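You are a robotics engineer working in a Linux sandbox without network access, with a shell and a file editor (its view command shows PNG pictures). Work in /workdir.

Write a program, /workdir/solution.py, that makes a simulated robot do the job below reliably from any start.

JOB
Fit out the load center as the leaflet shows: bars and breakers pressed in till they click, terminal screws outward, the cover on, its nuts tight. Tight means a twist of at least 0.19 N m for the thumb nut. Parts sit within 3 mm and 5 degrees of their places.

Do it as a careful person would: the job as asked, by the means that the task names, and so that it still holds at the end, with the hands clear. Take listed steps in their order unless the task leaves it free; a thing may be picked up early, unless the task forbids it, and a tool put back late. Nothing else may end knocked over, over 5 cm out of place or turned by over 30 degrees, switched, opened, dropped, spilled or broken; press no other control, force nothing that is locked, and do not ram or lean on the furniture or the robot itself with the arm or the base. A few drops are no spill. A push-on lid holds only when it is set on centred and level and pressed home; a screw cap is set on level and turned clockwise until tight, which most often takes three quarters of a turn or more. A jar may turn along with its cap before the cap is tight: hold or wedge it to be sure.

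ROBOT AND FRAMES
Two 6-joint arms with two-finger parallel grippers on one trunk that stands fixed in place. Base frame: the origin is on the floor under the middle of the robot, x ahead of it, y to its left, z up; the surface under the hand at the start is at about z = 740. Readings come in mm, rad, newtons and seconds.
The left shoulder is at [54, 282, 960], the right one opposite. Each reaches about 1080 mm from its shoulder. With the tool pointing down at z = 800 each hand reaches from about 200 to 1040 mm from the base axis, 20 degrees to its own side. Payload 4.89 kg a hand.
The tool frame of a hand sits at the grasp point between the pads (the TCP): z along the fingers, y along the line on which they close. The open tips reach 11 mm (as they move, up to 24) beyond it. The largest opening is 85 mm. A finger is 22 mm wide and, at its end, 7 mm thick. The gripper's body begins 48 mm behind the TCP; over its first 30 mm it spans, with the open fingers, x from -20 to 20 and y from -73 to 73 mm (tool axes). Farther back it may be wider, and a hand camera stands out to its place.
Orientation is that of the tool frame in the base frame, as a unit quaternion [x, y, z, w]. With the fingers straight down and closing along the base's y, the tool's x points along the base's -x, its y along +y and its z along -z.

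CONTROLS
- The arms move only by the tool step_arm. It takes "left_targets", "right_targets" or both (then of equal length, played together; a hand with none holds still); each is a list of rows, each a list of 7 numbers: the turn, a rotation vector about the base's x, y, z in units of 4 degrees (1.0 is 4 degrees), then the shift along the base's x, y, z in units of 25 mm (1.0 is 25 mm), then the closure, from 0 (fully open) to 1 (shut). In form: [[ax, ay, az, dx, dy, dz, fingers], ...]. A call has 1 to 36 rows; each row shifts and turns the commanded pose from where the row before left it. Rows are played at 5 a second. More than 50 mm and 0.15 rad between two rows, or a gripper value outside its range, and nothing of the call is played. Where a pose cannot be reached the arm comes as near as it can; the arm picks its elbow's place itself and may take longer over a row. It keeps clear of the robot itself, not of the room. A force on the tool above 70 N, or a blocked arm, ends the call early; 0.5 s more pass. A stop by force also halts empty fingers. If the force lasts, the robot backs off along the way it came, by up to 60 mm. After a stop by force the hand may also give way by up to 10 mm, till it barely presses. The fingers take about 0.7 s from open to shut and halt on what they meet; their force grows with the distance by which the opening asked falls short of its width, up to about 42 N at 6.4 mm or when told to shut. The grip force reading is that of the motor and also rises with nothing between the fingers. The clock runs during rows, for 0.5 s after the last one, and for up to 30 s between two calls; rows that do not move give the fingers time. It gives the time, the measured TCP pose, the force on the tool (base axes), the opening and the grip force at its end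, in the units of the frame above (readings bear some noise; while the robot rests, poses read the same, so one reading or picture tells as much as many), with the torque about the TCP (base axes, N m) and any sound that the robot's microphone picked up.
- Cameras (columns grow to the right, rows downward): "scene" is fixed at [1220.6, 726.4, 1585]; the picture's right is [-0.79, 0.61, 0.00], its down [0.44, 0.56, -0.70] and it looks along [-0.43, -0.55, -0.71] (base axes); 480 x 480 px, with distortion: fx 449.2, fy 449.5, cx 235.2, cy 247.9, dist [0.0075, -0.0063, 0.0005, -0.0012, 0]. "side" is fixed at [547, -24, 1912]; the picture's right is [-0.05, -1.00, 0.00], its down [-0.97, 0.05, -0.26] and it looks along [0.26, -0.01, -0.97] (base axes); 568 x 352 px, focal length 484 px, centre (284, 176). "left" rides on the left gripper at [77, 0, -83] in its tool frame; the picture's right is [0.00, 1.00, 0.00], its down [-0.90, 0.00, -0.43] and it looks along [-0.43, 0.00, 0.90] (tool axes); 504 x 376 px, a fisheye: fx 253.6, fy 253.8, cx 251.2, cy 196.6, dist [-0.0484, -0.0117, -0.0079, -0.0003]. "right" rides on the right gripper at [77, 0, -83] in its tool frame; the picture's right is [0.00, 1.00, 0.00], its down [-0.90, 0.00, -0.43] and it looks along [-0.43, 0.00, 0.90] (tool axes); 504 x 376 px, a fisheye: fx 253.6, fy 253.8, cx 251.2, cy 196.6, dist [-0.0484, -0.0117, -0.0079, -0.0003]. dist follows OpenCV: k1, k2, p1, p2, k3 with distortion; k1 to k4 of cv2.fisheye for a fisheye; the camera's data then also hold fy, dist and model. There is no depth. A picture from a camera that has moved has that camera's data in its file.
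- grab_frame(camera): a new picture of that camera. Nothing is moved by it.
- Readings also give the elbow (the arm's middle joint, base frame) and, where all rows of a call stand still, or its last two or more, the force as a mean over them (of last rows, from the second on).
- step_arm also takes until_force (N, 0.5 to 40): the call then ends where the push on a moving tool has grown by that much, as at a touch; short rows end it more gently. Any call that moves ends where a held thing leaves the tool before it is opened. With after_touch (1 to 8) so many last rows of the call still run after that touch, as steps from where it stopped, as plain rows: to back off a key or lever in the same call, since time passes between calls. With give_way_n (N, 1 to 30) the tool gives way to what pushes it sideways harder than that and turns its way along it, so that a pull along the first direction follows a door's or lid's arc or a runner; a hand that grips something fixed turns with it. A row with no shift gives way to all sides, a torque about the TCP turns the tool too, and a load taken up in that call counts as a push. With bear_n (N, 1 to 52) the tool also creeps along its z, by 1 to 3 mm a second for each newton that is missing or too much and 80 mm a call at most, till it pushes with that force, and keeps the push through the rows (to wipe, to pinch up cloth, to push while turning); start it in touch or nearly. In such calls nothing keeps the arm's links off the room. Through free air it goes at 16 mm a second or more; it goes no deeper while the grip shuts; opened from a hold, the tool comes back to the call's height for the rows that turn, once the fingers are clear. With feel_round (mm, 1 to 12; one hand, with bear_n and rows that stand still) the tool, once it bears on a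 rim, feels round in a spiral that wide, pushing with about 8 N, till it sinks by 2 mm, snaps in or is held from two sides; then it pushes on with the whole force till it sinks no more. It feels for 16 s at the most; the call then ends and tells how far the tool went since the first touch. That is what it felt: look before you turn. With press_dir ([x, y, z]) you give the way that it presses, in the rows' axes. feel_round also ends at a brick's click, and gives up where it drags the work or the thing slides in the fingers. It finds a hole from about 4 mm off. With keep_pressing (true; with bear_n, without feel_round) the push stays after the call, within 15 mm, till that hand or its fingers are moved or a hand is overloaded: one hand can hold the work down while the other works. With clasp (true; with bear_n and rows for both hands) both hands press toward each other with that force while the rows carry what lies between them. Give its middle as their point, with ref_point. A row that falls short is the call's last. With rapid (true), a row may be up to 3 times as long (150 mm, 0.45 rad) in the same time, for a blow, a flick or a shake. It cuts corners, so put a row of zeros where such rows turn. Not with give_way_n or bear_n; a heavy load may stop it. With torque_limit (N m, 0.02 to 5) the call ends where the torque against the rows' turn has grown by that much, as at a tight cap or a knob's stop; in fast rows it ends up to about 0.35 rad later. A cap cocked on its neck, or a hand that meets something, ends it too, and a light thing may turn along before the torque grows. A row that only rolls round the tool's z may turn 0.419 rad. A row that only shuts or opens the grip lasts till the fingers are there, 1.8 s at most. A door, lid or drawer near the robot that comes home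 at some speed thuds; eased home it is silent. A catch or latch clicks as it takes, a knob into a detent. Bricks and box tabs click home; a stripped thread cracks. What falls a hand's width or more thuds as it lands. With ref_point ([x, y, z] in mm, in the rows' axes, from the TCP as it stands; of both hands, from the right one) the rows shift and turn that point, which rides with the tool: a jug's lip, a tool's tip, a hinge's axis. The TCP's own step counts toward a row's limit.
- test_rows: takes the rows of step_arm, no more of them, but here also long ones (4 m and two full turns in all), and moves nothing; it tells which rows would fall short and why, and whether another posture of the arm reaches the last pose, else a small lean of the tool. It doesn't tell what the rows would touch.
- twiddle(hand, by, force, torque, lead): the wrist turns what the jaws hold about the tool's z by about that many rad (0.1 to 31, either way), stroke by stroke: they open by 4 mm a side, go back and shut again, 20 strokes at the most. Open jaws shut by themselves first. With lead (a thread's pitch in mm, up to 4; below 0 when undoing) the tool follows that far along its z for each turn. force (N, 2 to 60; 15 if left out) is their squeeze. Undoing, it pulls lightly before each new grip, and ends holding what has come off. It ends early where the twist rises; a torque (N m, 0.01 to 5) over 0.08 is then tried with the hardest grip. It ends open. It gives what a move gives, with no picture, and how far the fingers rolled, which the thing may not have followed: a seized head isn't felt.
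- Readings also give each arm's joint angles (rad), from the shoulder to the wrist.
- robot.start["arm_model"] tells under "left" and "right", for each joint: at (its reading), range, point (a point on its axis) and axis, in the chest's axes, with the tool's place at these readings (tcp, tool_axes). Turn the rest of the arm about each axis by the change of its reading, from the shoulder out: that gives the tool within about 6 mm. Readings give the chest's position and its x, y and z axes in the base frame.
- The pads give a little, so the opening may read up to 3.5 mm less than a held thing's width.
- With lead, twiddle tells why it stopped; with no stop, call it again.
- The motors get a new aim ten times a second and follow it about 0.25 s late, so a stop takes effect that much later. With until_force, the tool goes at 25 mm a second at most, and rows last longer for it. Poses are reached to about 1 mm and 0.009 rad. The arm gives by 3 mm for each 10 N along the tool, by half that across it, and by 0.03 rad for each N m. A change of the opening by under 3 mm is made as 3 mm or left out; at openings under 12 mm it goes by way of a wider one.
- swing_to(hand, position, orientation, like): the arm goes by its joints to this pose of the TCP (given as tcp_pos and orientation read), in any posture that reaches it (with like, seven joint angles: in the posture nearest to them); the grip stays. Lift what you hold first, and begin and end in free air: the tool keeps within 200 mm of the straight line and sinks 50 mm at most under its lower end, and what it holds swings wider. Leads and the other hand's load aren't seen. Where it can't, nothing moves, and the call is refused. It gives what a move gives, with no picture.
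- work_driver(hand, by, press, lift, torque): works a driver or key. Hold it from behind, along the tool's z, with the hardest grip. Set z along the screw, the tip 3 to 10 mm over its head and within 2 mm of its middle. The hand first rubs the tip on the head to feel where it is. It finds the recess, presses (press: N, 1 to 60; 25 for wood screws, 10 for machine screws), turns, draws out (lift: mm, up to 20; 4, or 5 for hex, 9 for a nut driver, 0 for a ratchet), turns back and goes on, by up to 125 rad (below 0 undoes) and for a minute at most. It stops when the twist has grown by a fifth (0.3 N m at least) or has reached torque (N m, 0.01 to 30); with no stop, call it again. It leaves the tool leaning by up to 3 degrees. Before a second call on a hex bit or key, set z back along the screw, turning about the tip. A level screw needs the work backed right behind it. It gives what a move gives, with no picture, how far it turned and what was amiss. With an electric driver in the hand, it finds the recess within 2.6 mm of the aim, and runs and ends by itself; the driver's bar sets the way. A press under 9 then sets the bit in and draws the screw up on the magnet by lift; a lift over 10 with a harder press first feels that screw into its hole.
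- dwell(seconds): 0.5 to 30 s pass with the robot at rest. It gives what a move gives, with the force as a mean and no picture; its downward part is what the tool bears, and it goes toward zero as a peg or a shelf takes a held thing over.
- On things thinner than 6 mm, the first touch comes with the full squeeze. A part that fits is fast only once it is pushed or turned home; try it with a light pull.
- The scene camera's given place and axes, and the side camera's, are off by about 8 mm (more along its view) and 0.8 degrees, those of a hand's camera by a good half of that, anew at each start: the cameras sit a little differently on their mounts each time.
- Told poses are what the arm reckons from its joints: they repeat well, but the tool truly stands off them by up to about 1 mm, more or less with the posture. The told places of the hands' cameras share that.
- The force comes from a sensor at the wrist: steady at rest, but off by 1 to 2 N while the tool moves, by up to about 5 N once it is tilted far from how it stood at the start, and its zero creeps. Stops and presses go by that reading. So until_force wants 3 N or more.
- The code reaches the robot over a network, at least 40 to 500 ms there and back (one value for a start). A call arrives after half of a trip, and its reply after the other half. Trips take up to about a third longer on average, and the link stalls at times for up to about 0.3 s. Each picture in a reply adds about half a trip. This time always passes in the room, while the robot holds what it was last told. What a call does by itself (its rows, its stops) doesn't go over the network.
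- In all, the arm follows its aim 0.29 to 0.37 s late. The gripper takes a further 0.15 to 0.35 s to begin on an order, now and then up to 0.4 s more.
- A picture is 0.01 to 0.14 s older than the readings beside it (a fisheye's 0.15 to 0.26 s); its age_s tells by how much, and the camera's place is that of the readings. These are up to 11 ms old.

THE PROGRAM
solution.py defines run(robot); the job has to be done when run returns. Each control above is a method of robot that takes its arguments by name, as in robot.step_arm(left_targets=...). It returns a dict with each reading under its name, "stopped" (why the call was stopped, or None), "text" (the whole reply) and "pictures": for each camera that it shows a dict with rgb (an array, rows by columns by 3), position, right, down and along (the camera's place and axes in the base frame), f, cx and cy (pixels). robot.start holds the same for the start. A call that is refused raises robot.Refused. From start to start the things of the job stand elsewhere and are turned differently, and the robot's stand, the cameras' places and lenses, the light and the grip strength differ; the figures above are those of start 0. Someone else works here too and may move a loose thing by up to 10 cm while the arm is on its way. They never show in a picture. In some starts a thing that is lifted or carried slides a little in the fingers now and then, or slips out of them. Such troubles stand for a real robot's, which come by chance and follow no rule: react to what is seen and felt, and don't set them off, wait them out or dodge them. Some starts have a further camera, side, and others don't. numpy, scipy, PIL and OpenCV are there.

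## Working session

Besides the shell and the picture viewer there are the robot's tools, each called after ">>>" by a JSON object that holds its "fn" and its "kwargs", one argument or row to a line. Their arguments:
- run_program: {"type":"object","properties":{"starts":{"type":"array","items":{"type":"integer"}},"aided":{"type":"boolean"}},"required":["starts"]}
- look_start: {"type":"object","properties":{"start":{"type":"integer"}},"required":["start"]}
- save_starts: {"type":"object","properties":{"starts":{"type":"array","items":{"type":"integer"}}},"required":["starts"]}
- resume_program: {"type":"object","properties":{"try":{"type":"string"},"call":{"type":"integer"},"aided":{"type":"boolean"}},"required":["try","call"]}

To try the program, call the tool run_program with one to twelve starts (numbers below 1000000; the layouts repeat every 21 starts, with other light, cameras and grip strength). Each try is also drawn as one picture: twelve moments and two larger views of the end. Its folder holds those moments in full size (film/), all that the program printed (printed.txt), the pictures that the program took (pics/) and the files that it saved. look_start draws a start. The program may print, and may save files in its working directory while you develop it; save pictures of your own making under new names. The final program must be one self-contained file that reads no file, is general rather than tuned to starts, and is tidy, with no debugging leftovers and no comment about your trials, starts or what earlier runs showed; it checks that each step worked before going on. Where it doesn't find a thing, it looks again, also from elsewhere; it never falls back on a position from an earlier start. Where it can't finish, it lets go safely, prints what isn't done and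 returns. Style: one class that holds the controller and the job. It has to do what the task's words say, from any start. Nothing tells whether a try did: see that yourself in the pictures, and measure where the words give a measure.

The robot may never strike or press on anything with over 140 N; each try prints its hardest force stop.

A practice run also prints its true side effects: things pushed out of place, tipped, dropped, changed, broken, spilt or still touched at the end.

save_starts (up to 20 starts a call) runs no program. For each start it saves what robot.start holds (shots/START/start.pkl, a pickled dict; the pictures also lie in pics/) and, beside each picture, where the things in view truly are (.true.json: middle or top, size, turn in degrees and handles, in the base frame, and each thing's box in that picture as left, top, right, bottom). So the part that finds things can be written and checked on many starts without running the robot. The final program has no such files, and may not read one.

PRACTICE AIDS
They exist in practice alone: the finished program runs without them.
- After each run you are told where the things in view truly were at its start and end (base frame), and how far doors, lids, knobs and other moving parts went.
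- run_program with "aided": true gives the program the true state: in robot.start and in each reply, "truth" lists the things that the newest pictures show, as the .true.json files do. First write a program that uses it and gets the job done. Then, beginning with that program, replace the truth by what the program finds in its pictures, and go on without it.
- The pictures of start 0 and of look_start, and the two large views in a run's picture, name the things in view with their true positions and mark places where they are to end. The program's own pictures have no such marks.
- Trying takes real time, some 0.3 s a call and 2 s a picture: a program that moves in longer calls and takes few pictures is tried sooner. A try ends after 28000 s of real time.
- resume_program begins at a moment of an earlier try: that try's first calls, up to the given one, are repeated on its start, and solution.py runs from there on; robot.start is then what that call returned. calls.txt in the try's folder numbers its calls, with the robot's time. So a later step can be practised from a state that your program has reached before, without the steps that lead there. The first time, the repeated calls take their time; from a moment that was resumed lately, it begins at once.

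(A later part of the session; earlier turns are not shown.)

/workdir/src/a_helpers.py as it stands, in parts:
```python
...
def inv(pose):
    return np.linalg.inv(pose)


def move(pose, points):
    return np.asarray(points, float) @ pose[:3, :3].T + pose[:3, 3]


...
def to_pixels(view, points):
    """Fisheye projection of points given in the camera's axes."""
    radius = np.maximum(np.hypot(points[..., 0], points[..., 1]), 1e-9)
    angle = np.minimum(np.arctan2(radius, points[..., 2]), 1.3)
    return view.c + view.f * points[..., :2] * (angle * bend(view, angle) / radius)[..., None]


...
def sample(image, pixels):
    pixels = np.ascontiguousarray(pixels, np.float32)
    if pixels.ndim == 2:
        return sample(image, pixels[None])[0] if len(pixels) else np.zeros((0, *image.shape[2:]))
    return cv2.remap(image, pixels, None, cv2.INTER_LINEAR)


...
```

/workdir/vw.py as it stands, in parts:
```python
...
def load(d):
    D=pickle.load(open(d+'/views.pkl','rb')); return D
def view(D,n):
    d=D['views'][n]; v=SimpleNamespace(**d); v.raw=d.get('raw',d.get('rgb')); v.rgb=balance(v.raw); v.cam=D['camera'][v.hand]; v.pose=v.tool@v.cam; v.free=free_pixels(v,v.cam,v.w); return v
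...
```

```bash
            poses += self.way(hand, poses[-1], goal, pace)
        rows = [[*unnudge(pose @ inv(last))[3:] / 4, *(pose - last)[:3, 3] / 25, 1 - self.jaws[hand] / OPEN]
                for last, pose in zip(poses, poses[1:])]
        guard = {'until_force': touch} if touch else {}
        for first in range(0, len(rows), 36):
            self.take_reading(self.robot.step_arm(**{hand + '_targets': np.array(rows[first:first + 36]).tolist()}, **guard))
            if self.reading['stopped'] or 'out of reach' in self.reading['text']:
                self.aim[hand] = self.tool(hand)
                if "on the row's line" in (self.reading['stopped'] or ''):
                    line, rest = (poses[-1] - poses[-2])[:3, 3], (poses[-1] - self.aim[hand])[:3, 3]
                    self.aim[hand] = frame(-line * (line @ rest) / (line @ line + 1e-9)) @ poses[-1]
                return False
        self.aim[hand] = poses[-1]
        return True

    def settle(self, hand, goal):
        """In free air, come to rest at the goal, making up for any drift of the commanded pose."""
        for _ in range(4):
            self.go(hand, goal)
            miss = unnudge(inv(goal) @ self.tool(hand))
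            if np.linalg.norm(miss[:3]) < 1.2 and np.abs(miss[3:]).max() < .7:
                break
            self.go(hand, goal)
            if np.linalg.norm((goal - self.tool(hand))[:3, 3]) > 1.2 or np.abs(miss[3:]).max() > .7:
                self.aim[hand] = self.tool(hand)

    def set_jaws(self, hand, opening):
        self.jaws[hand] = opening
        self.go(hand, self.aim[hand])

    def skyline(self):
        """The height at which things pass over all that stands on the table."""
        return 14 + max([TABLE + 79] + [move(part.pose, part.shape.corners)[:, 2].max() for part in self.loose + self.fitted()])

    def over(self, hand, *poses):
        """The least height of the tool at which the hand and what it holds clear the skyline in all these poses."""
        lowest = [self.outside(hand, at_height(pose, 0), min(self.jaws[hand], 44))[:, 2].min() for pose in poses]
        if self.held and self.held.hand == hand:
            lowest += [move(at_height(pose, 0) @ self.held.pose, self.held.shape.corners)[:, 2].min() for pose in poses]
        return self.skyline() - min(lowest)

    def above(self, hand, pose):
        """The pose from which to come down to this one, the way the pads run."""
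        up = np.eye(3)[2] - pose[2, 1] * pose[:3, 1]
        return frame(up / up[2] * max(0, self.over(hand, pose) - pose[2, 3])) @ pose

    def travel(self, hand, goal):
        """Up, across over everything on the table, and to the goal; the other hand makes room first."""
        for other in SIDES:
            if other != hand and np.linalg.norm((self.aim[other] - self.rest(other))[:3, 3]) > 30:
                self.cross(other, self.rest(other))
        return self.cross(hand, goal)

    def cross(self, hand, goal):
        height = self.over(hand, self.aim[hand], *self.way(hand, self.aim[hand], goal, 200)[::-2])
        way = [at_height(pose, max(pose[2, 3], height)) for pose in (self.aim[hand], goal)]
        return self.go(hand, *way, goal, pace=30 if self.held else 45)

    @staticmethod
    def rest(hand):
        return tool_pose((500, 520 * SIDES[hand], TABLE + 230))

    # ---------------------------------------------------------------------------------- seeing

    def look(self, hand):
        picture = self.robot.grab_frame(camera=hand)['pictures'][hand]
        u, _, vt = np.linalg.svd(np.array([picture['right'], picture['down'], picture['along']], float).T)
        view = SimpleNamespace(raw=picture['rgb'], rgb=balance(picture['rgb']), f=np.array([picture['f'], picture['fy']]),
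                               c=np.array([picture['cx'], picture['cy']]), k=np.array(picture['dist']), hand=hand,
                               tool=frame(self.reading[hand + '_tcp_pos'], u @ vt @ MOUNT[:3, :3].T))
        view.pose = view.tool @ self.camera.get(hand, MOUNT)
        view.free = free_pixels(view, self.camera.get(hand), self.reading[hand + '_opening'])
        return view

    def look_from(self, hand, pose):
        self.travel(hand, pose)
        self.go(hand, pose)
        return self.look(hand)

    def vantage(self, hand, point, yaw, height):
        """The least leaning pose, at a height and within reach, in which the fingers aim at a point; or None."""
        heading = self.posture(hand, tool_pose(point)).heading
        for lean in range(0, 41, 8):
            pose = tool_pose(point, yaw, lean * along(heading))
            pose = pose @ frame((0, 0, (height - point[2]) / pose[2, 2]))
            if self.reaches(hand, pose):
                return pose
        return None

    def calibrate(self, hand):
        """Find how the camera sits on the hand, from the fingers and the box, and where the box stands."""
        for spot in ((470, 0), (400, 0), (470, 80 * SIDES[hand])):
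            self.camera.pop(hand, None)
            fingers = []
            for opening in (43., OPEN):
                self.jaws[hand] = opening
                fingers.append((self.look_from(hand, tool_pose((*spot, TABLE + 140))), gripper(self.reading[hand + '_opening'])))
            offset, matched = fit_edges(fingers, lambda v: [inv(MOUNT @ nudge(*v))] * 2, np.zeros(6),
                                        (6, 6, 6, .3, .3, .3), (30, 20, 12, 6, 3, 2), 1.5)
            self.camera[hand] = MOUNT @ nudge(*offset)
            if matched < GOOD:
                continue
            view = self.look_from(hand, tool_pose((spot[0] + 290, spot[1], TABLE + 250)))
            guesses = [refine([view], BOX, guess, 10) for _, guess in search(view, BOX, TABLE, view.tool[:3, 3], 300)[:3]]
            pose, matched = max(guesses, key=lambda guess: guess[1], default=(None, 0))
            if matched < .6:
                continue
            views = [view] + [self.look_from(hand, tool_pose(pose[:3, 3] + [-10, 0, 160], yaw)) for yaw in (120, 60, -120, -60, 0)]
            pose = at_height(pose, self.feel_height(hand, move(pose, (-52, 0, PLATE))) - PLATE)

            def poses_of(v):
                camera = MOUNT @ nudge(*v[:6])
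                return [inv(camera)] * 2 + [inv(each.tool @ camera) @ pose @ nudge(*v[6:9], rz=v[9]) for each in views]
            values, matched = fit_edges(fingers + [(each, BOX.blocks) for each in views], poses_of, np.r_[offset, 0, 0, 0, 0],
                                        (6, 6, 6, .5, .5, .5, 10, 10, .02, 3), (6, 4, 3, 2, 2))
            if matched > .6:
                self.camera[hand] = MOUNT @ nudge(*values[:6])
                self.box[hand] = thing(BOX, pose @ nudge(*values[6:9], rz=values[9]))
                return True
        return False

    def feel_height(self, hand, point):
        """The height of the surface near a point, by a light touch with the fingertips."""
        self.jaws[hand] = 20.
        tool = tool_pose(point + [0, 0, tip(20)])
        self.travel(hand, raised(tool, 25))
        self.go(hand, raised(tool, -20), pace=2, touch=3)
        self.go(hand, raised(self.aim[hand], -1.5))
        height = self.tool(hand)[2, 3] - tip(self.reading[hand + '_opening'])
        self.go(hand, raised(tool, 25))
        return height

    def ground(self, hand):
        return self.box[hand].pose[2, 3]

    def fitted(self):
        """The box and what is in it so far."""
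        return [part for box in list(self.box.values())[:1]
                for part in [box] + [thing(place.shape, box.pose @ place.pose) for place in LEAFLET[:len(LEAFLET) - len(self.todo)]]]

    def wanted(self):
        return list({place.shape.name: place.shape for place in self.todo}.values())

    def spot(self, view, middle, radius):
        """The upright loose parts that the view shows round a point."""
        found = []
        for shape in self.wanted():
            plain, ground = without_glare(view, shape), self.ground(view.hand)
            guesses = [guess for _, guess in search(plain, shape, ground, middle, radius)
                       if not within(self.box[view.hand], guess[:3, 3])][:6]
            guesses += [at_height(part.pose, ground) for part in self.loose
                        if part.shape is shape and part.pose[2, 2] > .999 and apart(part, middle) < 30]
            found += [identify(plain, shape, guess) for guess in guesses]
        return [part for part in found if part.quality > GOOD and not within(self.box[view.hand], centre(part))
                and not any(phantom.shape is part.shape and apart(phantom, centre(part)) < 8 and part.quality < phantom.quality + .08
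                            for phantom in self.phantoms)]

    def note(self, found):
        """Take the best of the things found in place of what was thought to stand there."""
        kept = []
        for part in sorted(found, key=merit, reverse=True):
            if not any(clash(other, part) for other in kept):
                kept.append(part)
        covers = [part for part in kept + self.loose if part.shape is COVER]
        kept = [part for part in kept if part.shape is COVER or not any(within(cover, centre(part), 0) for cover in covers)]
        self.loose = kept + [old for old in self.loose if not any(clash(new, old) for new in kept)]
        return kept

    def forget(self, part):
        self.loose = [other for other in self.loose if other is not part]

    def lacks(self, shape):
        return sum(part.shape is shape for part in self.loose) < sum(place.shape is shape for place in self.todo)

    def survey(self, shift=0):
        """Look over the whole table afresh; shift picks other places to look from."""
        views = []
        for hand, side in SIDES.items():
            self.cross(hand, self.above(hand, self.aim[hand]))
            self.jaws[hand] = OPEN
            for x, y, lean in ((610, 110, 0), (650, 400, 0), (800, 270, 0), (840, 490, 0), (1010, 400, 20), (990, 170, 25)):
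                views.append(self.look_from(hand, tool_pose((x - abs(shift), side * (y + shift), TABLE + 230), 0, (lean, 0))))
        self.loose = []
        self.note([part for view in views for part in self.spot(view, view.pose[:3, 3] + [60, 0, 0], 240)])
        for shape in self.wanted():
            if self.lacks(shape):
                for guess in self.hunt(shape, views, (780, 0), 640)[:4]:
                    if self.lacks(shape):
                        self.examine(shape, move(guess, shape.middle))

    def hunt(self, shape, views, middle, radius):
        """Poses, however tipped, at which a thing would explain what the known ones don't, best first."""
        ground = self.ground(views[0].hand)
        sights = [(view, evidence(view, shape, self.loose + self.fitted())) for view in views]
        results = []
        for clue in [clue for clue in clues(sights, shape, np.r_[middle[:2], ground], radius) if 420 < clue[0] < 1130][:8]:
            nearest = sorted(sights, key=lambda sight: -sight[0].pose[:3, 2] @ (clue - sight[0].pose[:3, 3])
                             / np.sum((clue - sight[0].pose[:3, 3]) ** 2))
            results.append(rummage(nearest[:4], shape, clue, ground))
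        return [pose for pose, score in sorted(results, key=lambda result: -result[1]) if score > .15]

    def examine(self, shape, point):
        """Look from three sides for a thing near a point, however it lies, and for the things round it."""
        hand = min(SIDES, key=lambda hand: self.posture(hand, tool_pose(point)).stretch)
        heading = self.posture(hand, tool_pose(point)).heading
        poses = [self.vantage(hand, point, heading + turn, self.skyline() + 60) for turn in (110, 0, -110)]
        self.jaws[hand] = OPEN
        views = [self.look_from(hand, pose) for pose in poses if pose is not None]
        if len(views) < 2:
            return
        self.note([part for view in views for part in self.spot(view, point, 160) if part.shape is not shape])
        self.loose = [part for part in self.loose if part.shape is not shape or apart(part, point) > 40]
        plain = [without_glare(view, shape) for view in views]
        for guess in self.hunt(shape, views, point, 150)[:3]:
            part = identify_fallen(plain, shape, guess, self.ground(hand))
            if part.quality > GOOD - .08 and not any(clash(part, other) and merit(other) > merit(part) + .1
                                                     for other in self.loose + self.fitted()[1:]):
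                self.loose = [part] + [other for other in self.loose if not clash(other, part)]
                return

    def measure_hold(self):
        """See how far the held thing has slid in the fingers: along the tool's x, along its z, and about its y."""
        held = self.held
        view, pivot = self.look(held.hand), nudge(z=tip(held.grip.width) - 6)

        def placed(v):
            return pivot @ nudge(*v) @ inv(pivot) @ held.pose
        values, matched = fit_edges([(view, held.shape.blocks)], lambda v: [inv(self.camera[held.hand]) @ placed(v)],
                                    np.zeros(6), (3, .3, 4, .3, 4, .3), (12, 6, 3, 2), 2.)
        held.seen = values, matched
        return values[[0, 2, 4]]

    # -------------------------------------------------------------------------------- planning

    def seat_pose(self, hand, place, hold):
        """The pose in its place that the hand reaches best for a thing held so, or None."""
        turns = range(0, 360, 15 if place.shape is NUT else 360 // place.shape.symmetry)
        poses = [self.box[hand].pose @ place.pose @ nudge(rz=turn) for turn in turns]
        pose = min(poses, key=lambda pose: abs(self.posture(hand, pose @ inv(hold)).roll))
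        tool = pose @ inv(hold)
        return pose if self.reaches(hand, tool, raised(tool, self.skyline() - pose[2, 3])) else None

    def ways_to_take(self, shape):
        """The grips for a shape, each with the cost of putting it down from there."""
        if shape.name not in self.grips:
            ways = [(way, stances(shape, inv(way.tool))) for way in grips(shape)]
            self.grips[shape.name] = [(way, downs[0][0]) for way, downs in ways if downs]
        return self.grips[shape.name]

    def plan(self, part, place):
        """The best hand and grip for a part: one that can fit it, else one that can stand it up or bring it nearer."""
        upright, options = part.pose[2, 2] > .9986, []
        for way, onward in self.ways_to_take(part.shape):
            tool = part.pose @ way.rolled @ way.tool
            if lean_of(tool) < MOST_LEAN and abs(tool[2, 1]) < .6 and (upright or not way.roll):
                final = way.final and upright and place is not None
                options.append((way.cost + lean_of(tool) ** 2 / 80 + onward + 100 * (not final), way, tool, final))
        heights = relief([other for other in self.loose if other is not part] + self.fitted())
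        maps = {margin: widened(heights, margin) for margin in (8, 5, 3, 2)}
        rise, best = self.skyline() - TABLE, None
        for least, way, tool, final in sorted(options, key=lambda option: option[0]):
            if best and least > best.cost:
                break
            for hand in SIDES:
                if not self.reaches(hand, tool, raised(tool, rise)):
                    continue
                points, posture = self.outside(hand, tool, way.opening), self.posture(hand, tool)
                lifts = {margin: max(0, (np.maximum(under(tops, points), self.ground(hand)) + 1.5 - points[:, 2]).max())
                         for margin, tops in maps.items()}
                risk, lift = min((5 * (8 - margin) + 3 * lift + 1e3 * (lift > way.spare), lift) for margin, lift in lifts.items())
                direct = final and lift < 2.5 and self.seat_pose(hand, place, inv(way.tool)) is not None
                cost = least + risk + 100 * (final and not direct) + abs(posture.roll) / 20 + posture.stretch / 100
                if cost < (best.cost if best else 1e3):
                    best = SimpleNamespace(part=part, hand=hand, grip=way, tool=raised(tool, lift), direct=direct, cost=cost)
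        return best

    def choose(self, place):
        """The best plan for one of the parts that suit a place; if all are hemmed in, one to move a neighbour."""
        parts = [part for part in self.loose if part.shape is place.shape]
        plans = [plan for plan in (self.plan(part, place) for part in parts) if plan]
        if not plans:
            near = [other for other in self.loose if any(0 < apart(other, centre(part)) < 70 + other.shape.half.max() for part in parts)]
            near.sort(key=lambda other: min(apart(other, centre(part)) for part in parts))
            plans = [plan for plan in (self.plan(other, None) for other in near[:3]) if plan][:1]
        return min(plans, key=lambda plan: plan.cost - 100 * min(plan.part.quality, .85), default=None)

    def free_spot(self):
        """The tool's pose for putting the held thing down as upright as can be, where there is room round it, or None."""
        held, heights = self.held, relief(self.loose + self.fitted())
        tops, room = widened(heights, 8), cv2.distanceTransform(np.uint8(heights == 0), cv2.DIST_L2, 3)
        spots = np.array([move(self.box[held.hand].pose, (x, y, 0)) for x in range(-270, -60, 40) for y in range(-420, 421, 30)])
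        costs = np.linalg.norm(spots - move(self.box[held.hand].pose, (-250, 0, 0)), axis=1) / 8 - np.minimum(under(room, spots), 130)
        for _, stance in stances(held.shape, held.pose):
            for spot in spots[np.argsort(costs)][:120]:
                poses = [resting(held.shape, nudge(rz=turn) @ stance, spot) for turn in range(0, 360, 15)]
                for pose in sorted(poses, key=lambda pose: abs(self.posture(held.hand, pose @ inv(held.pose)).roll)):
                    tool, footprint = pose @ inv(held.pose), move(pose, held.shape.skin.points)
                    if under(tops, footprint).any() or footprint[:, 0].min() < 465 or np.abs(footprint[:, 1]).max() > 600:
                        continue
                    points = self.outside(held.hand, tool, held.grip.opening)
                    if self.reaches(held.hand, tool, self.above(held.hand, tool)) and \
                            (points[:, 2] > np.maximum(under(tops, points) + 6, spot[2] + .3)).all():
                        return tool
        return None

    # -------------------------------------------------------------------------------- handling

    def holds(self):
        return not self.held.lost and abs(self.reading[self.held.hand + '_opening'] - self.held.grip.width) < 4

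    def check(self, plan):
        """Look closely at the part of a plan. Returns it as it lies now, or None if it isn't there."""
        hand, part = plan.hand, plan.part
        self.jaws[hand] = plan.grip.opening
        pose = self.above(hand, plan.tool)
        if lean_of(pose) > 25:
            better = self.vantage(hand, centre(part), tool_angles(pose)[0], self.skyline() + 40)
            pose = pose if better is None else better
        view = self.look_from(hand, pose)
        if part.pose[2, 2] < .999 or part.pose[2, 3] > self.ground(hand) + 2.5:
            found = assess([without_glare(view, part.shape)], part.shape, part.pose)
            self.forget(part)
            self.loose += [found] * int(found.quality > GOOD - .12)
        else:
            found = min([new for new in self.note(self.spot(view, centre(part), 130)) if new.shape is part.shape],
                        key=lambda new: apart(new, centre(part)), default=None)
            self.forget(part)
        return found if any(found is other for other in self.loose) and apart(found, centre(part)) < 20 else None

    def pick(self, plan, place):
        """Look closely at the part, take it and lift it. True if it was in the hand."""
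        for _ in range(3):
            last, part = plan, self.check(plan)
            if part is None:
                self.phantoms.append(last.part)
                self.examine(last.part.shape, centre(last.part))
                return False
            plan = self.plan(part, place if part.shape is place.shape else None)
            if plan is None:
                return False
            if plan.hand == last.hand and apart(part, centre(last.part)) < 10:
                break
        hand, way = plan.hand, plan.grip
        self.jaws[hand] = way.opening
        start = self.above(hand, plan.tool)
        self.travel(hand, start)
        self.settle(hand, start)
        if self.go(hand, plan.tool, pace=5, touch=6) or self.tool(hand)[2, 3] < plan.tool[2, 3] + 2:
            self.set_jaws(hand, max(0, way.width - 8))
            self.held = SimpleNamespace(hand=hand, shape=plan.part.shape, grip=way, direct=plan.direct, lost=False,
                                        pose=inv(plan.tool) @ plan.part.pose @ way.rolled)
            if self.holds():
                self.forget(plan.part)
                self.go(hand, at_height(self.aim[hand], self.over(hand, self.aim[hand])), pace=12)
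                return True
            self.held = None
            self.set_jaws(hand, way.opening)
        self.go(hand, start, pace=15)
        self.phantoms.append(plan.part)
        self.examine(plan.part.shape, centre(plan.part))
        return False

    def let_go(self):
        """Ease off the push, open the fingers and rise."""
        hand, opening = self.held.hand, self.held.grip.opening
        self.held = None
        self.go(hand, at_height(self.aim[hand], max(self.aim[hand][2, 3], self.tool(hand)[2, 3] - 1)))
        self.set_jaws(hand, opening)
        self.go(hand, self.above(hand, self.aim[hand]), pace=15)

    def set_down(self):
        """Put the held thing down on a free spot, as a rule in front of the box, where both hands reach it."""
        held, hand = self.held, self.held.hand
        tool = self.free_spot()
        if tool is None or not (self.travel(hand, self.above(hand, tool)) and self.holds()):
            return False
        if self.go(hand, raised(tool, 12), pace=5, touch=6):
            self.go(hand, raised(tool, -10), pace=1.5, touch=3)
        if not self.holds():
            return False
        self.loose.append(thing(held.shape, tool @ held.pose))
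        self.phantoms = [phantom for phantom in self.phantoms if apart(phantom, centre(self.loose[-1])) > 30]
        self.let_go()
        return True

    def lower(self, place, slack, play, force):
        """Bring the held thing down into its place, shifting it by up to play till it gets within slack."""
        held, hand = self.held, self.held.hand
        nominal = self.seat_pose(hand, place, held.pose) @ inv(held.pose)
        if not (self.travel(hand, self.above(hand, nominal)) and self.holds()):
            return False
        self.measure_hold()
        shifts = [(0, 0)] + [ring * play / 2 * along(angle) for ring in (1, 2) for angle in (0, 180, 90, 270, 45, 225, 135, 315)]
        height = self.aim[hand][2, 3]
        for shift in shifts:
            tool = frame(self.box[hand].pose[:3, :3] @ [*(place.bias + shift), 0]) @ nominal
            self.settle(hand, at_height(tool, height))
            held.weight = self.force(hand)
            if height < tool[2, 3] + slack + 20 or self.go(hand, raised(tool, slack + 16), pace=4, touch=5):
                self.go(hand, raised(tool, -6), pace=2, touch=4)
            clicks = self.clicks
            self.push(force, tool[2, 3] + slack)
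            if not self.holds():
                return False
            if self.clicks > clicks or self.tool(hand)[2, 3] < tool[2, 3] + slack:
                return True
            height = self.tool(hand)[2, 3] + 5
            self.go(hand, at_height(self.aim[hand], height))
        return False

    def push(self, force, floor=0.):
        """Push down step by step, giving way to the sides, till a click, that force or the floor height."""
        hand, clicks = self.held.hand, self.clicks
        for _ in range(16):
            felt = self.force(hand) - self.held.weight
            if self.clicks > clicks or felt[2] > force or self.tool(hand)[2, 3] < floor or not self.holds():
                break
            aside = np.where(np.abs(felt[:2]) > 2, np.clip(felt[:2] * .15, -1, 1), 0)
            if not self.go(hand, frame((*aside, -3)) @ self.aim[hand]):
                break

    def click_in(self, place):
        clicks = self.clicks
        if self.lower(place, 3.5, 2.4, 16) and self.clicks == clicks:
            self.push(55)
        return self.clicks > clicks

    def put_cover_on(self, place):
        return self.lower(place, 2.5, 2., 8)

    def screw_on(self, place):
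        hand = self.held.hand
        if not self.lower(place, 11, 2., 6):
            return False
        for _ in range(6):
            self.take_reading(self.robot.twiddle(hand=hand, by=31, force=15, torque=NUT_TORQUE, lead=1.))
            self.aim[hand] = self.tool(hand)
            self.jaws[hand] = self.reading[hand + '_opening']
            if 'twist' in (self.reading['stopped'] or ''):
                return True
        return False

    def fit(self, place):
        """Fetch a part for the place and fit it. True once it is fast."""
        method = {'cover': self.put_cover_on, 'nut': self.screw_on}.get(place.shape.family, self.click_in)
        shifts = [0, 50, -50]
        for _ in range(24):
            plan = self.choose(place)
            if plan is None:
                if not shifts:
                    return False
                self.survey(shifts.pop(0))
            elif self.pick(plan, place):
                if self.holds() and self.held.direct and method(place):
                    self.let_go()
                    return True
                if self.holds() and self.set_down():
                    continue
                if self.holds():
                    return False
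                self.held = None
                self.survey()
        return False

    def run(self):
        if all(self.calibrate(hand) for hand in SIDES):
            while self.todo and self.fit(self.todo[0]):
                self.todo.pop(0)
        for hand in SIDES:
            self.cross(hand, self.rest(hand))
        if self.todo:
            print('Not fitted:', ', '.join(place.shape.name for place in self.todo))


def run(robot):
    Fitter(robot).run()
E
sed -i 's/^from types import SimpleNamespace/from functools import cache\nfrom types import SimpleNamespace/' src/a_helpers.py
./mk.sh; cat > tmp/t_hunt.py <<'E'
import sys,time; sys.path.insert(0,'/workdir')
from vw import *
np.set_printoptions(precision=1,suppress=True)
D=load('runs/013_start4')
f=Fitter.__new__(Fitter); f.box={h:thing(BOX,p) for h,p in D['box'].items()}; f.loose=[]; f.phantoms=[]; f.todo=list(LEAFLET)
V=[view(D,n) for n in range(22,34)]
t=time.time()
import os
if os.path.exists('tmp/loose013.pkl'): f.loose=[thing(KINDS[n],p,q,a) for n,p,q,a in pickle.load(open('tmp/loose013.pkl','rb'))]
else:
    f.note([p for v in V for p in f.spot(v,v.pose[:3,3]+[60,0,0],240)])
    for p in f.loose: print(p.shape.name,p.pose[:3,3],round(p.quality,2),round(float(p.alike),2))
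    pickle.dump([(p.shape.name,p.pose,p.quality,p.alike) for p in f.loose],open('tmp/loose013.pkl','wb'))
print('t',time.time()-t)
f.loose=[p for p in f.loose if p.shape.family!='bar' and p.quality>.79]
import core
R=core.rummage
def rum(*a):
    p,s=R(*a); print('    clue',a[2],'->',move(p,a[1].middle),'up',p[2,:3].round(2).tolist(),round(float(s),2)); return p,s
core.rummage=rum
out=[]
for sh in (NEUTRAL,GROUND,MAIN,DOUBLE,B20,TANDEM):
    t=time.time(); print(sh.name); g=f.hunt(sh,V,(780,0),640); print('  t %.0f'%(time.time()-t)); out.append((sh.name,g))
pickle.dump(out,open('tmp/hunt013.pkl','wb'))
E
rm -f tmp/loose013.pkl; python3 tmp/t_hunt.py
```

```text
cover [755.6 425.3 740.7] 1.0 0.85
blue breaker [ 638.9 -321.6  740.1] 0.96 0.85
thumb nut [996.3 147.9 740.7] 0.95 0.85
white breaker [ 837.3 -397.5  740.1] 0.92 0.86
blue breaker [ 668.1 -399.4  740.1] 0.97 0.67
red breaker [1004.4 -154.2  740.1] 0.98 0.66
neutral bar [ 939.2 -118.9  740.1] 0.87 0.79
yellow breaker [ 845.9 -351.4  740.1] 0.96 0.55
neutral bar [681.4 267.2 740.7] 0.77 0.92
thumb nut [1079.3  389.3  740.7] 0.83 0.78
neutral bar [550.1   7.4 740.1] 0.94 0.52
neutral bar [939.2 -43.9 740.1] 0.81 0.74
thumb nut [1015.7  196.5  740.7] 0.78 0.76
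thumb nut [961.9 311.3 740.7] 0.84 0.57
yellow breaker [ 882.  -300.   740.1] 0.82 0.45
t 54.98514461517334
neutral bar
    clue [1088.    12.   746.7] -> [1081.8   54.5  760.9] up [-0.21, 0.24, -0.95] 0.61
    clue [1060.   276.   746.7] -> [1056.2  251.9  755.9] up [0.04, 1.0, -0.01] 0.88
    clue [1096.    96.   746.7] -> [1086.8  105.1  791.3] up [-0.8, 0.59, 0.06] 0.92
    clue [1064.   200.   746.7] -> [1062.4  176.5  754.5] up [0.14, 0.99, 0.01] 0.98
    clue [ 736.  -264.   762.7] -> [ 745.5 -260.   800.3] up [-0.97, 0.01, 0.25] 0.18
    clue [1124.   280.   804.7] -> [1080.   290.9  794.6] up [0.65, 0.75, -0.13] 0.68
    clue [556.  -24.  746.7] -> [546.   10.6 753. ] up [0.02, 0.7, -0.72] 0.52
    clue [540.   44.  746.7] -> [547.   12.7 753.5] up [-0.06, 0.75, -0.66] 0.53
  t 6
ground bar
    clue [984.  292.  746.7] -> [984.4 320.6 753.6] up [0.04, 0.85, -0.53] 0.21
    clue [988.  368.  746.7] -> [985.  337.5 753. ] up [0.06, 0.88, -0.47] 0.24
    clue [1000.  -640.   818.7] -> [ 982.3 -666.4  825.6] up [0.43, 0.9, 0.05] 0.17
    clue [ 792.  -640.   818.7] -> [ 808. -668.  812.] up [0.5, -0.32, 0.81] 0.19
    clue [1020.   196.   753.7] -> [1048.9  184.8  792.3] up [0.62, 0.72, 0.32] -0.2
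    clue [796.  136.  762.7] -> [841.  151.9 801.3] up [0.82, -0.56, -0.08] -0.13
    clue [728.  320.  746.7] -> [736.8 283.5 798.2] up [0.99, -0.04, 0.13] -0.23
    clue [ 900.  -640.   792.7] -> [ 875.4 -686.1  777.8] up [0.47, 0.53, 0.7] 0.08
  t 6
main breaker
    clue [1096.  -360.   782.7] -> [1069.3 -351.9  770. ] up [-0.01, -0.99, 0.11] 0.68
    clue [996.  364.  753.7] -> [998.7 329.6 787.6] up [0.73, 0.56, -0.39] -0.52
  t 3
red breaker
    clue [ 956.  -500.   782.7] -> [ 939.4 -482.   767.4] up [-0.02, 1.0, 0.02] 0.67
    clue [1000.  -144.   804.7] -> [1004.2 -150.3  776.9] up [-0.01, 0.13, 0.99] -0.1
    clue [836.   68.  762.7] -> [817.  104.6 782.1] up [-0.75, -0.2, -0.63] -0.08
    clue [828.    0.  772.7] -> [847.5 -15.5 775. ] up [0.0, -0.86, -0.5] -0.15
  t 5
yellow breaker
    clue [1020.   192.   746.7] -> [1046.9  173.7  800.2] up [-0.0, 0.63, -0.77] -0.34
    clue [ 608.  -208.   762.7] -> [ 587.1 -196.3  753.5] up [-0.0, 1.0, 0.01] 0.48
    clue [1100.   -80.   804.7] -> [1092.6  -55.4  804.7] up [-0.52, 0.7, -0.49] -0.19
    clue [700.   12.  772.7] -> [722.9  13.6 779.2] up [-0.65, -0.2, -0.73] -0.11
    clue [984.  312.  753.7] -> [990.3 326.7 779.6] up [-0.71, 0.39, -0.59] -0.36
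    clue [1084.   224.   792.7] -> [1089.3  259.4  854. ] up [-0.52, 0.77, -0.38] -0.19
    clue [992.  368.  746.7] -> [977.3 337.5 789.3] up [-0.44, -0.33, -0.83] -0.36
    clue [1096.    20.   804.7] -> [1091.5   46.9  807. ] up [-0.48, 0.71, -0.52] -0.12
  t 6
white breaker
    clue [1088.     8.   746.7] -> [1103.7   15.   781.4] up [-0.67, 0.72, 0.19] -0.07
    clue [1060.   276.   746.7] -> [1056.8  276.5  774.8] up [0.02, -0.63, 0.77] -0.2
    clue [1096.    96.   746.7] -> [1121.5   98.9  809.5] up [-0.39, -0.77, 0.51] -0.08
    clue [1060.   204.   753.7] -> [1107.1  216.3  820.7] up [-0.64, 0.76, 0.15] -0.11
    clue [ 736.  -264.   762.7] -> [ 738.1 -242.3  755. ] up [-0.0, 1.0, 0.04] 0.59
    clue [1124.   280.   804.7] -> [1150.9  269.3  847.8] up [-0.94, 0.29, -0.19] -0.0
    clue [556.  -24.  746.7] -> [545.2  18.6 790.7] up [-0.92, 0.05, 0.39] -0.13
    clue [540.   44.  746.7] -> [544.4   6.3 788.3] up [-0.93, -0.01, 0.37] -0.14
  t 7
```

```bash
cd /workdir && cat > tmp/v5.py <<'E'
import sys; sys.path.insert(0,'/workdir')
from vw import *
ims=[]
for r in ('011_start1','012_start2','012_start3','012_start4','012_start5'):
    D=load('runs/'+r); X,Y=np.meshgrid(np.arange(1250,900,-1.5),np.arange(450,-450,-1.5),indexing='ij'); P=np.stack([X,Y,X*0+740],-1)
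    a=[]
    for n in (21,27):
        v=view(D,n); px=to_pixels(v,move(inv(v.pose),P)); a.append(sample(v.rgb,px)*(sample(v.free,px)[...,None]*.7+.3))
    im=np.where(Y[...,None]>0,a[0],a[1]).clip(0,255).astype(np.uint8)[...,::-1].copy()
    for x in (1050,1100): cv2.line(im,(0,int((1250-x)/1.5)),(600,int((1250-x)/1.5)),(0,0,255),1)
    ims.append(im)
ims.append(ims[0]*0)
cv2.imwrite('tmp/m1.png',np.vstack([np.hstack(ims[i:i+2]) for i in (0,2,4)]))
E
python3 tmp/v5.py
```

```text
(no output)
```

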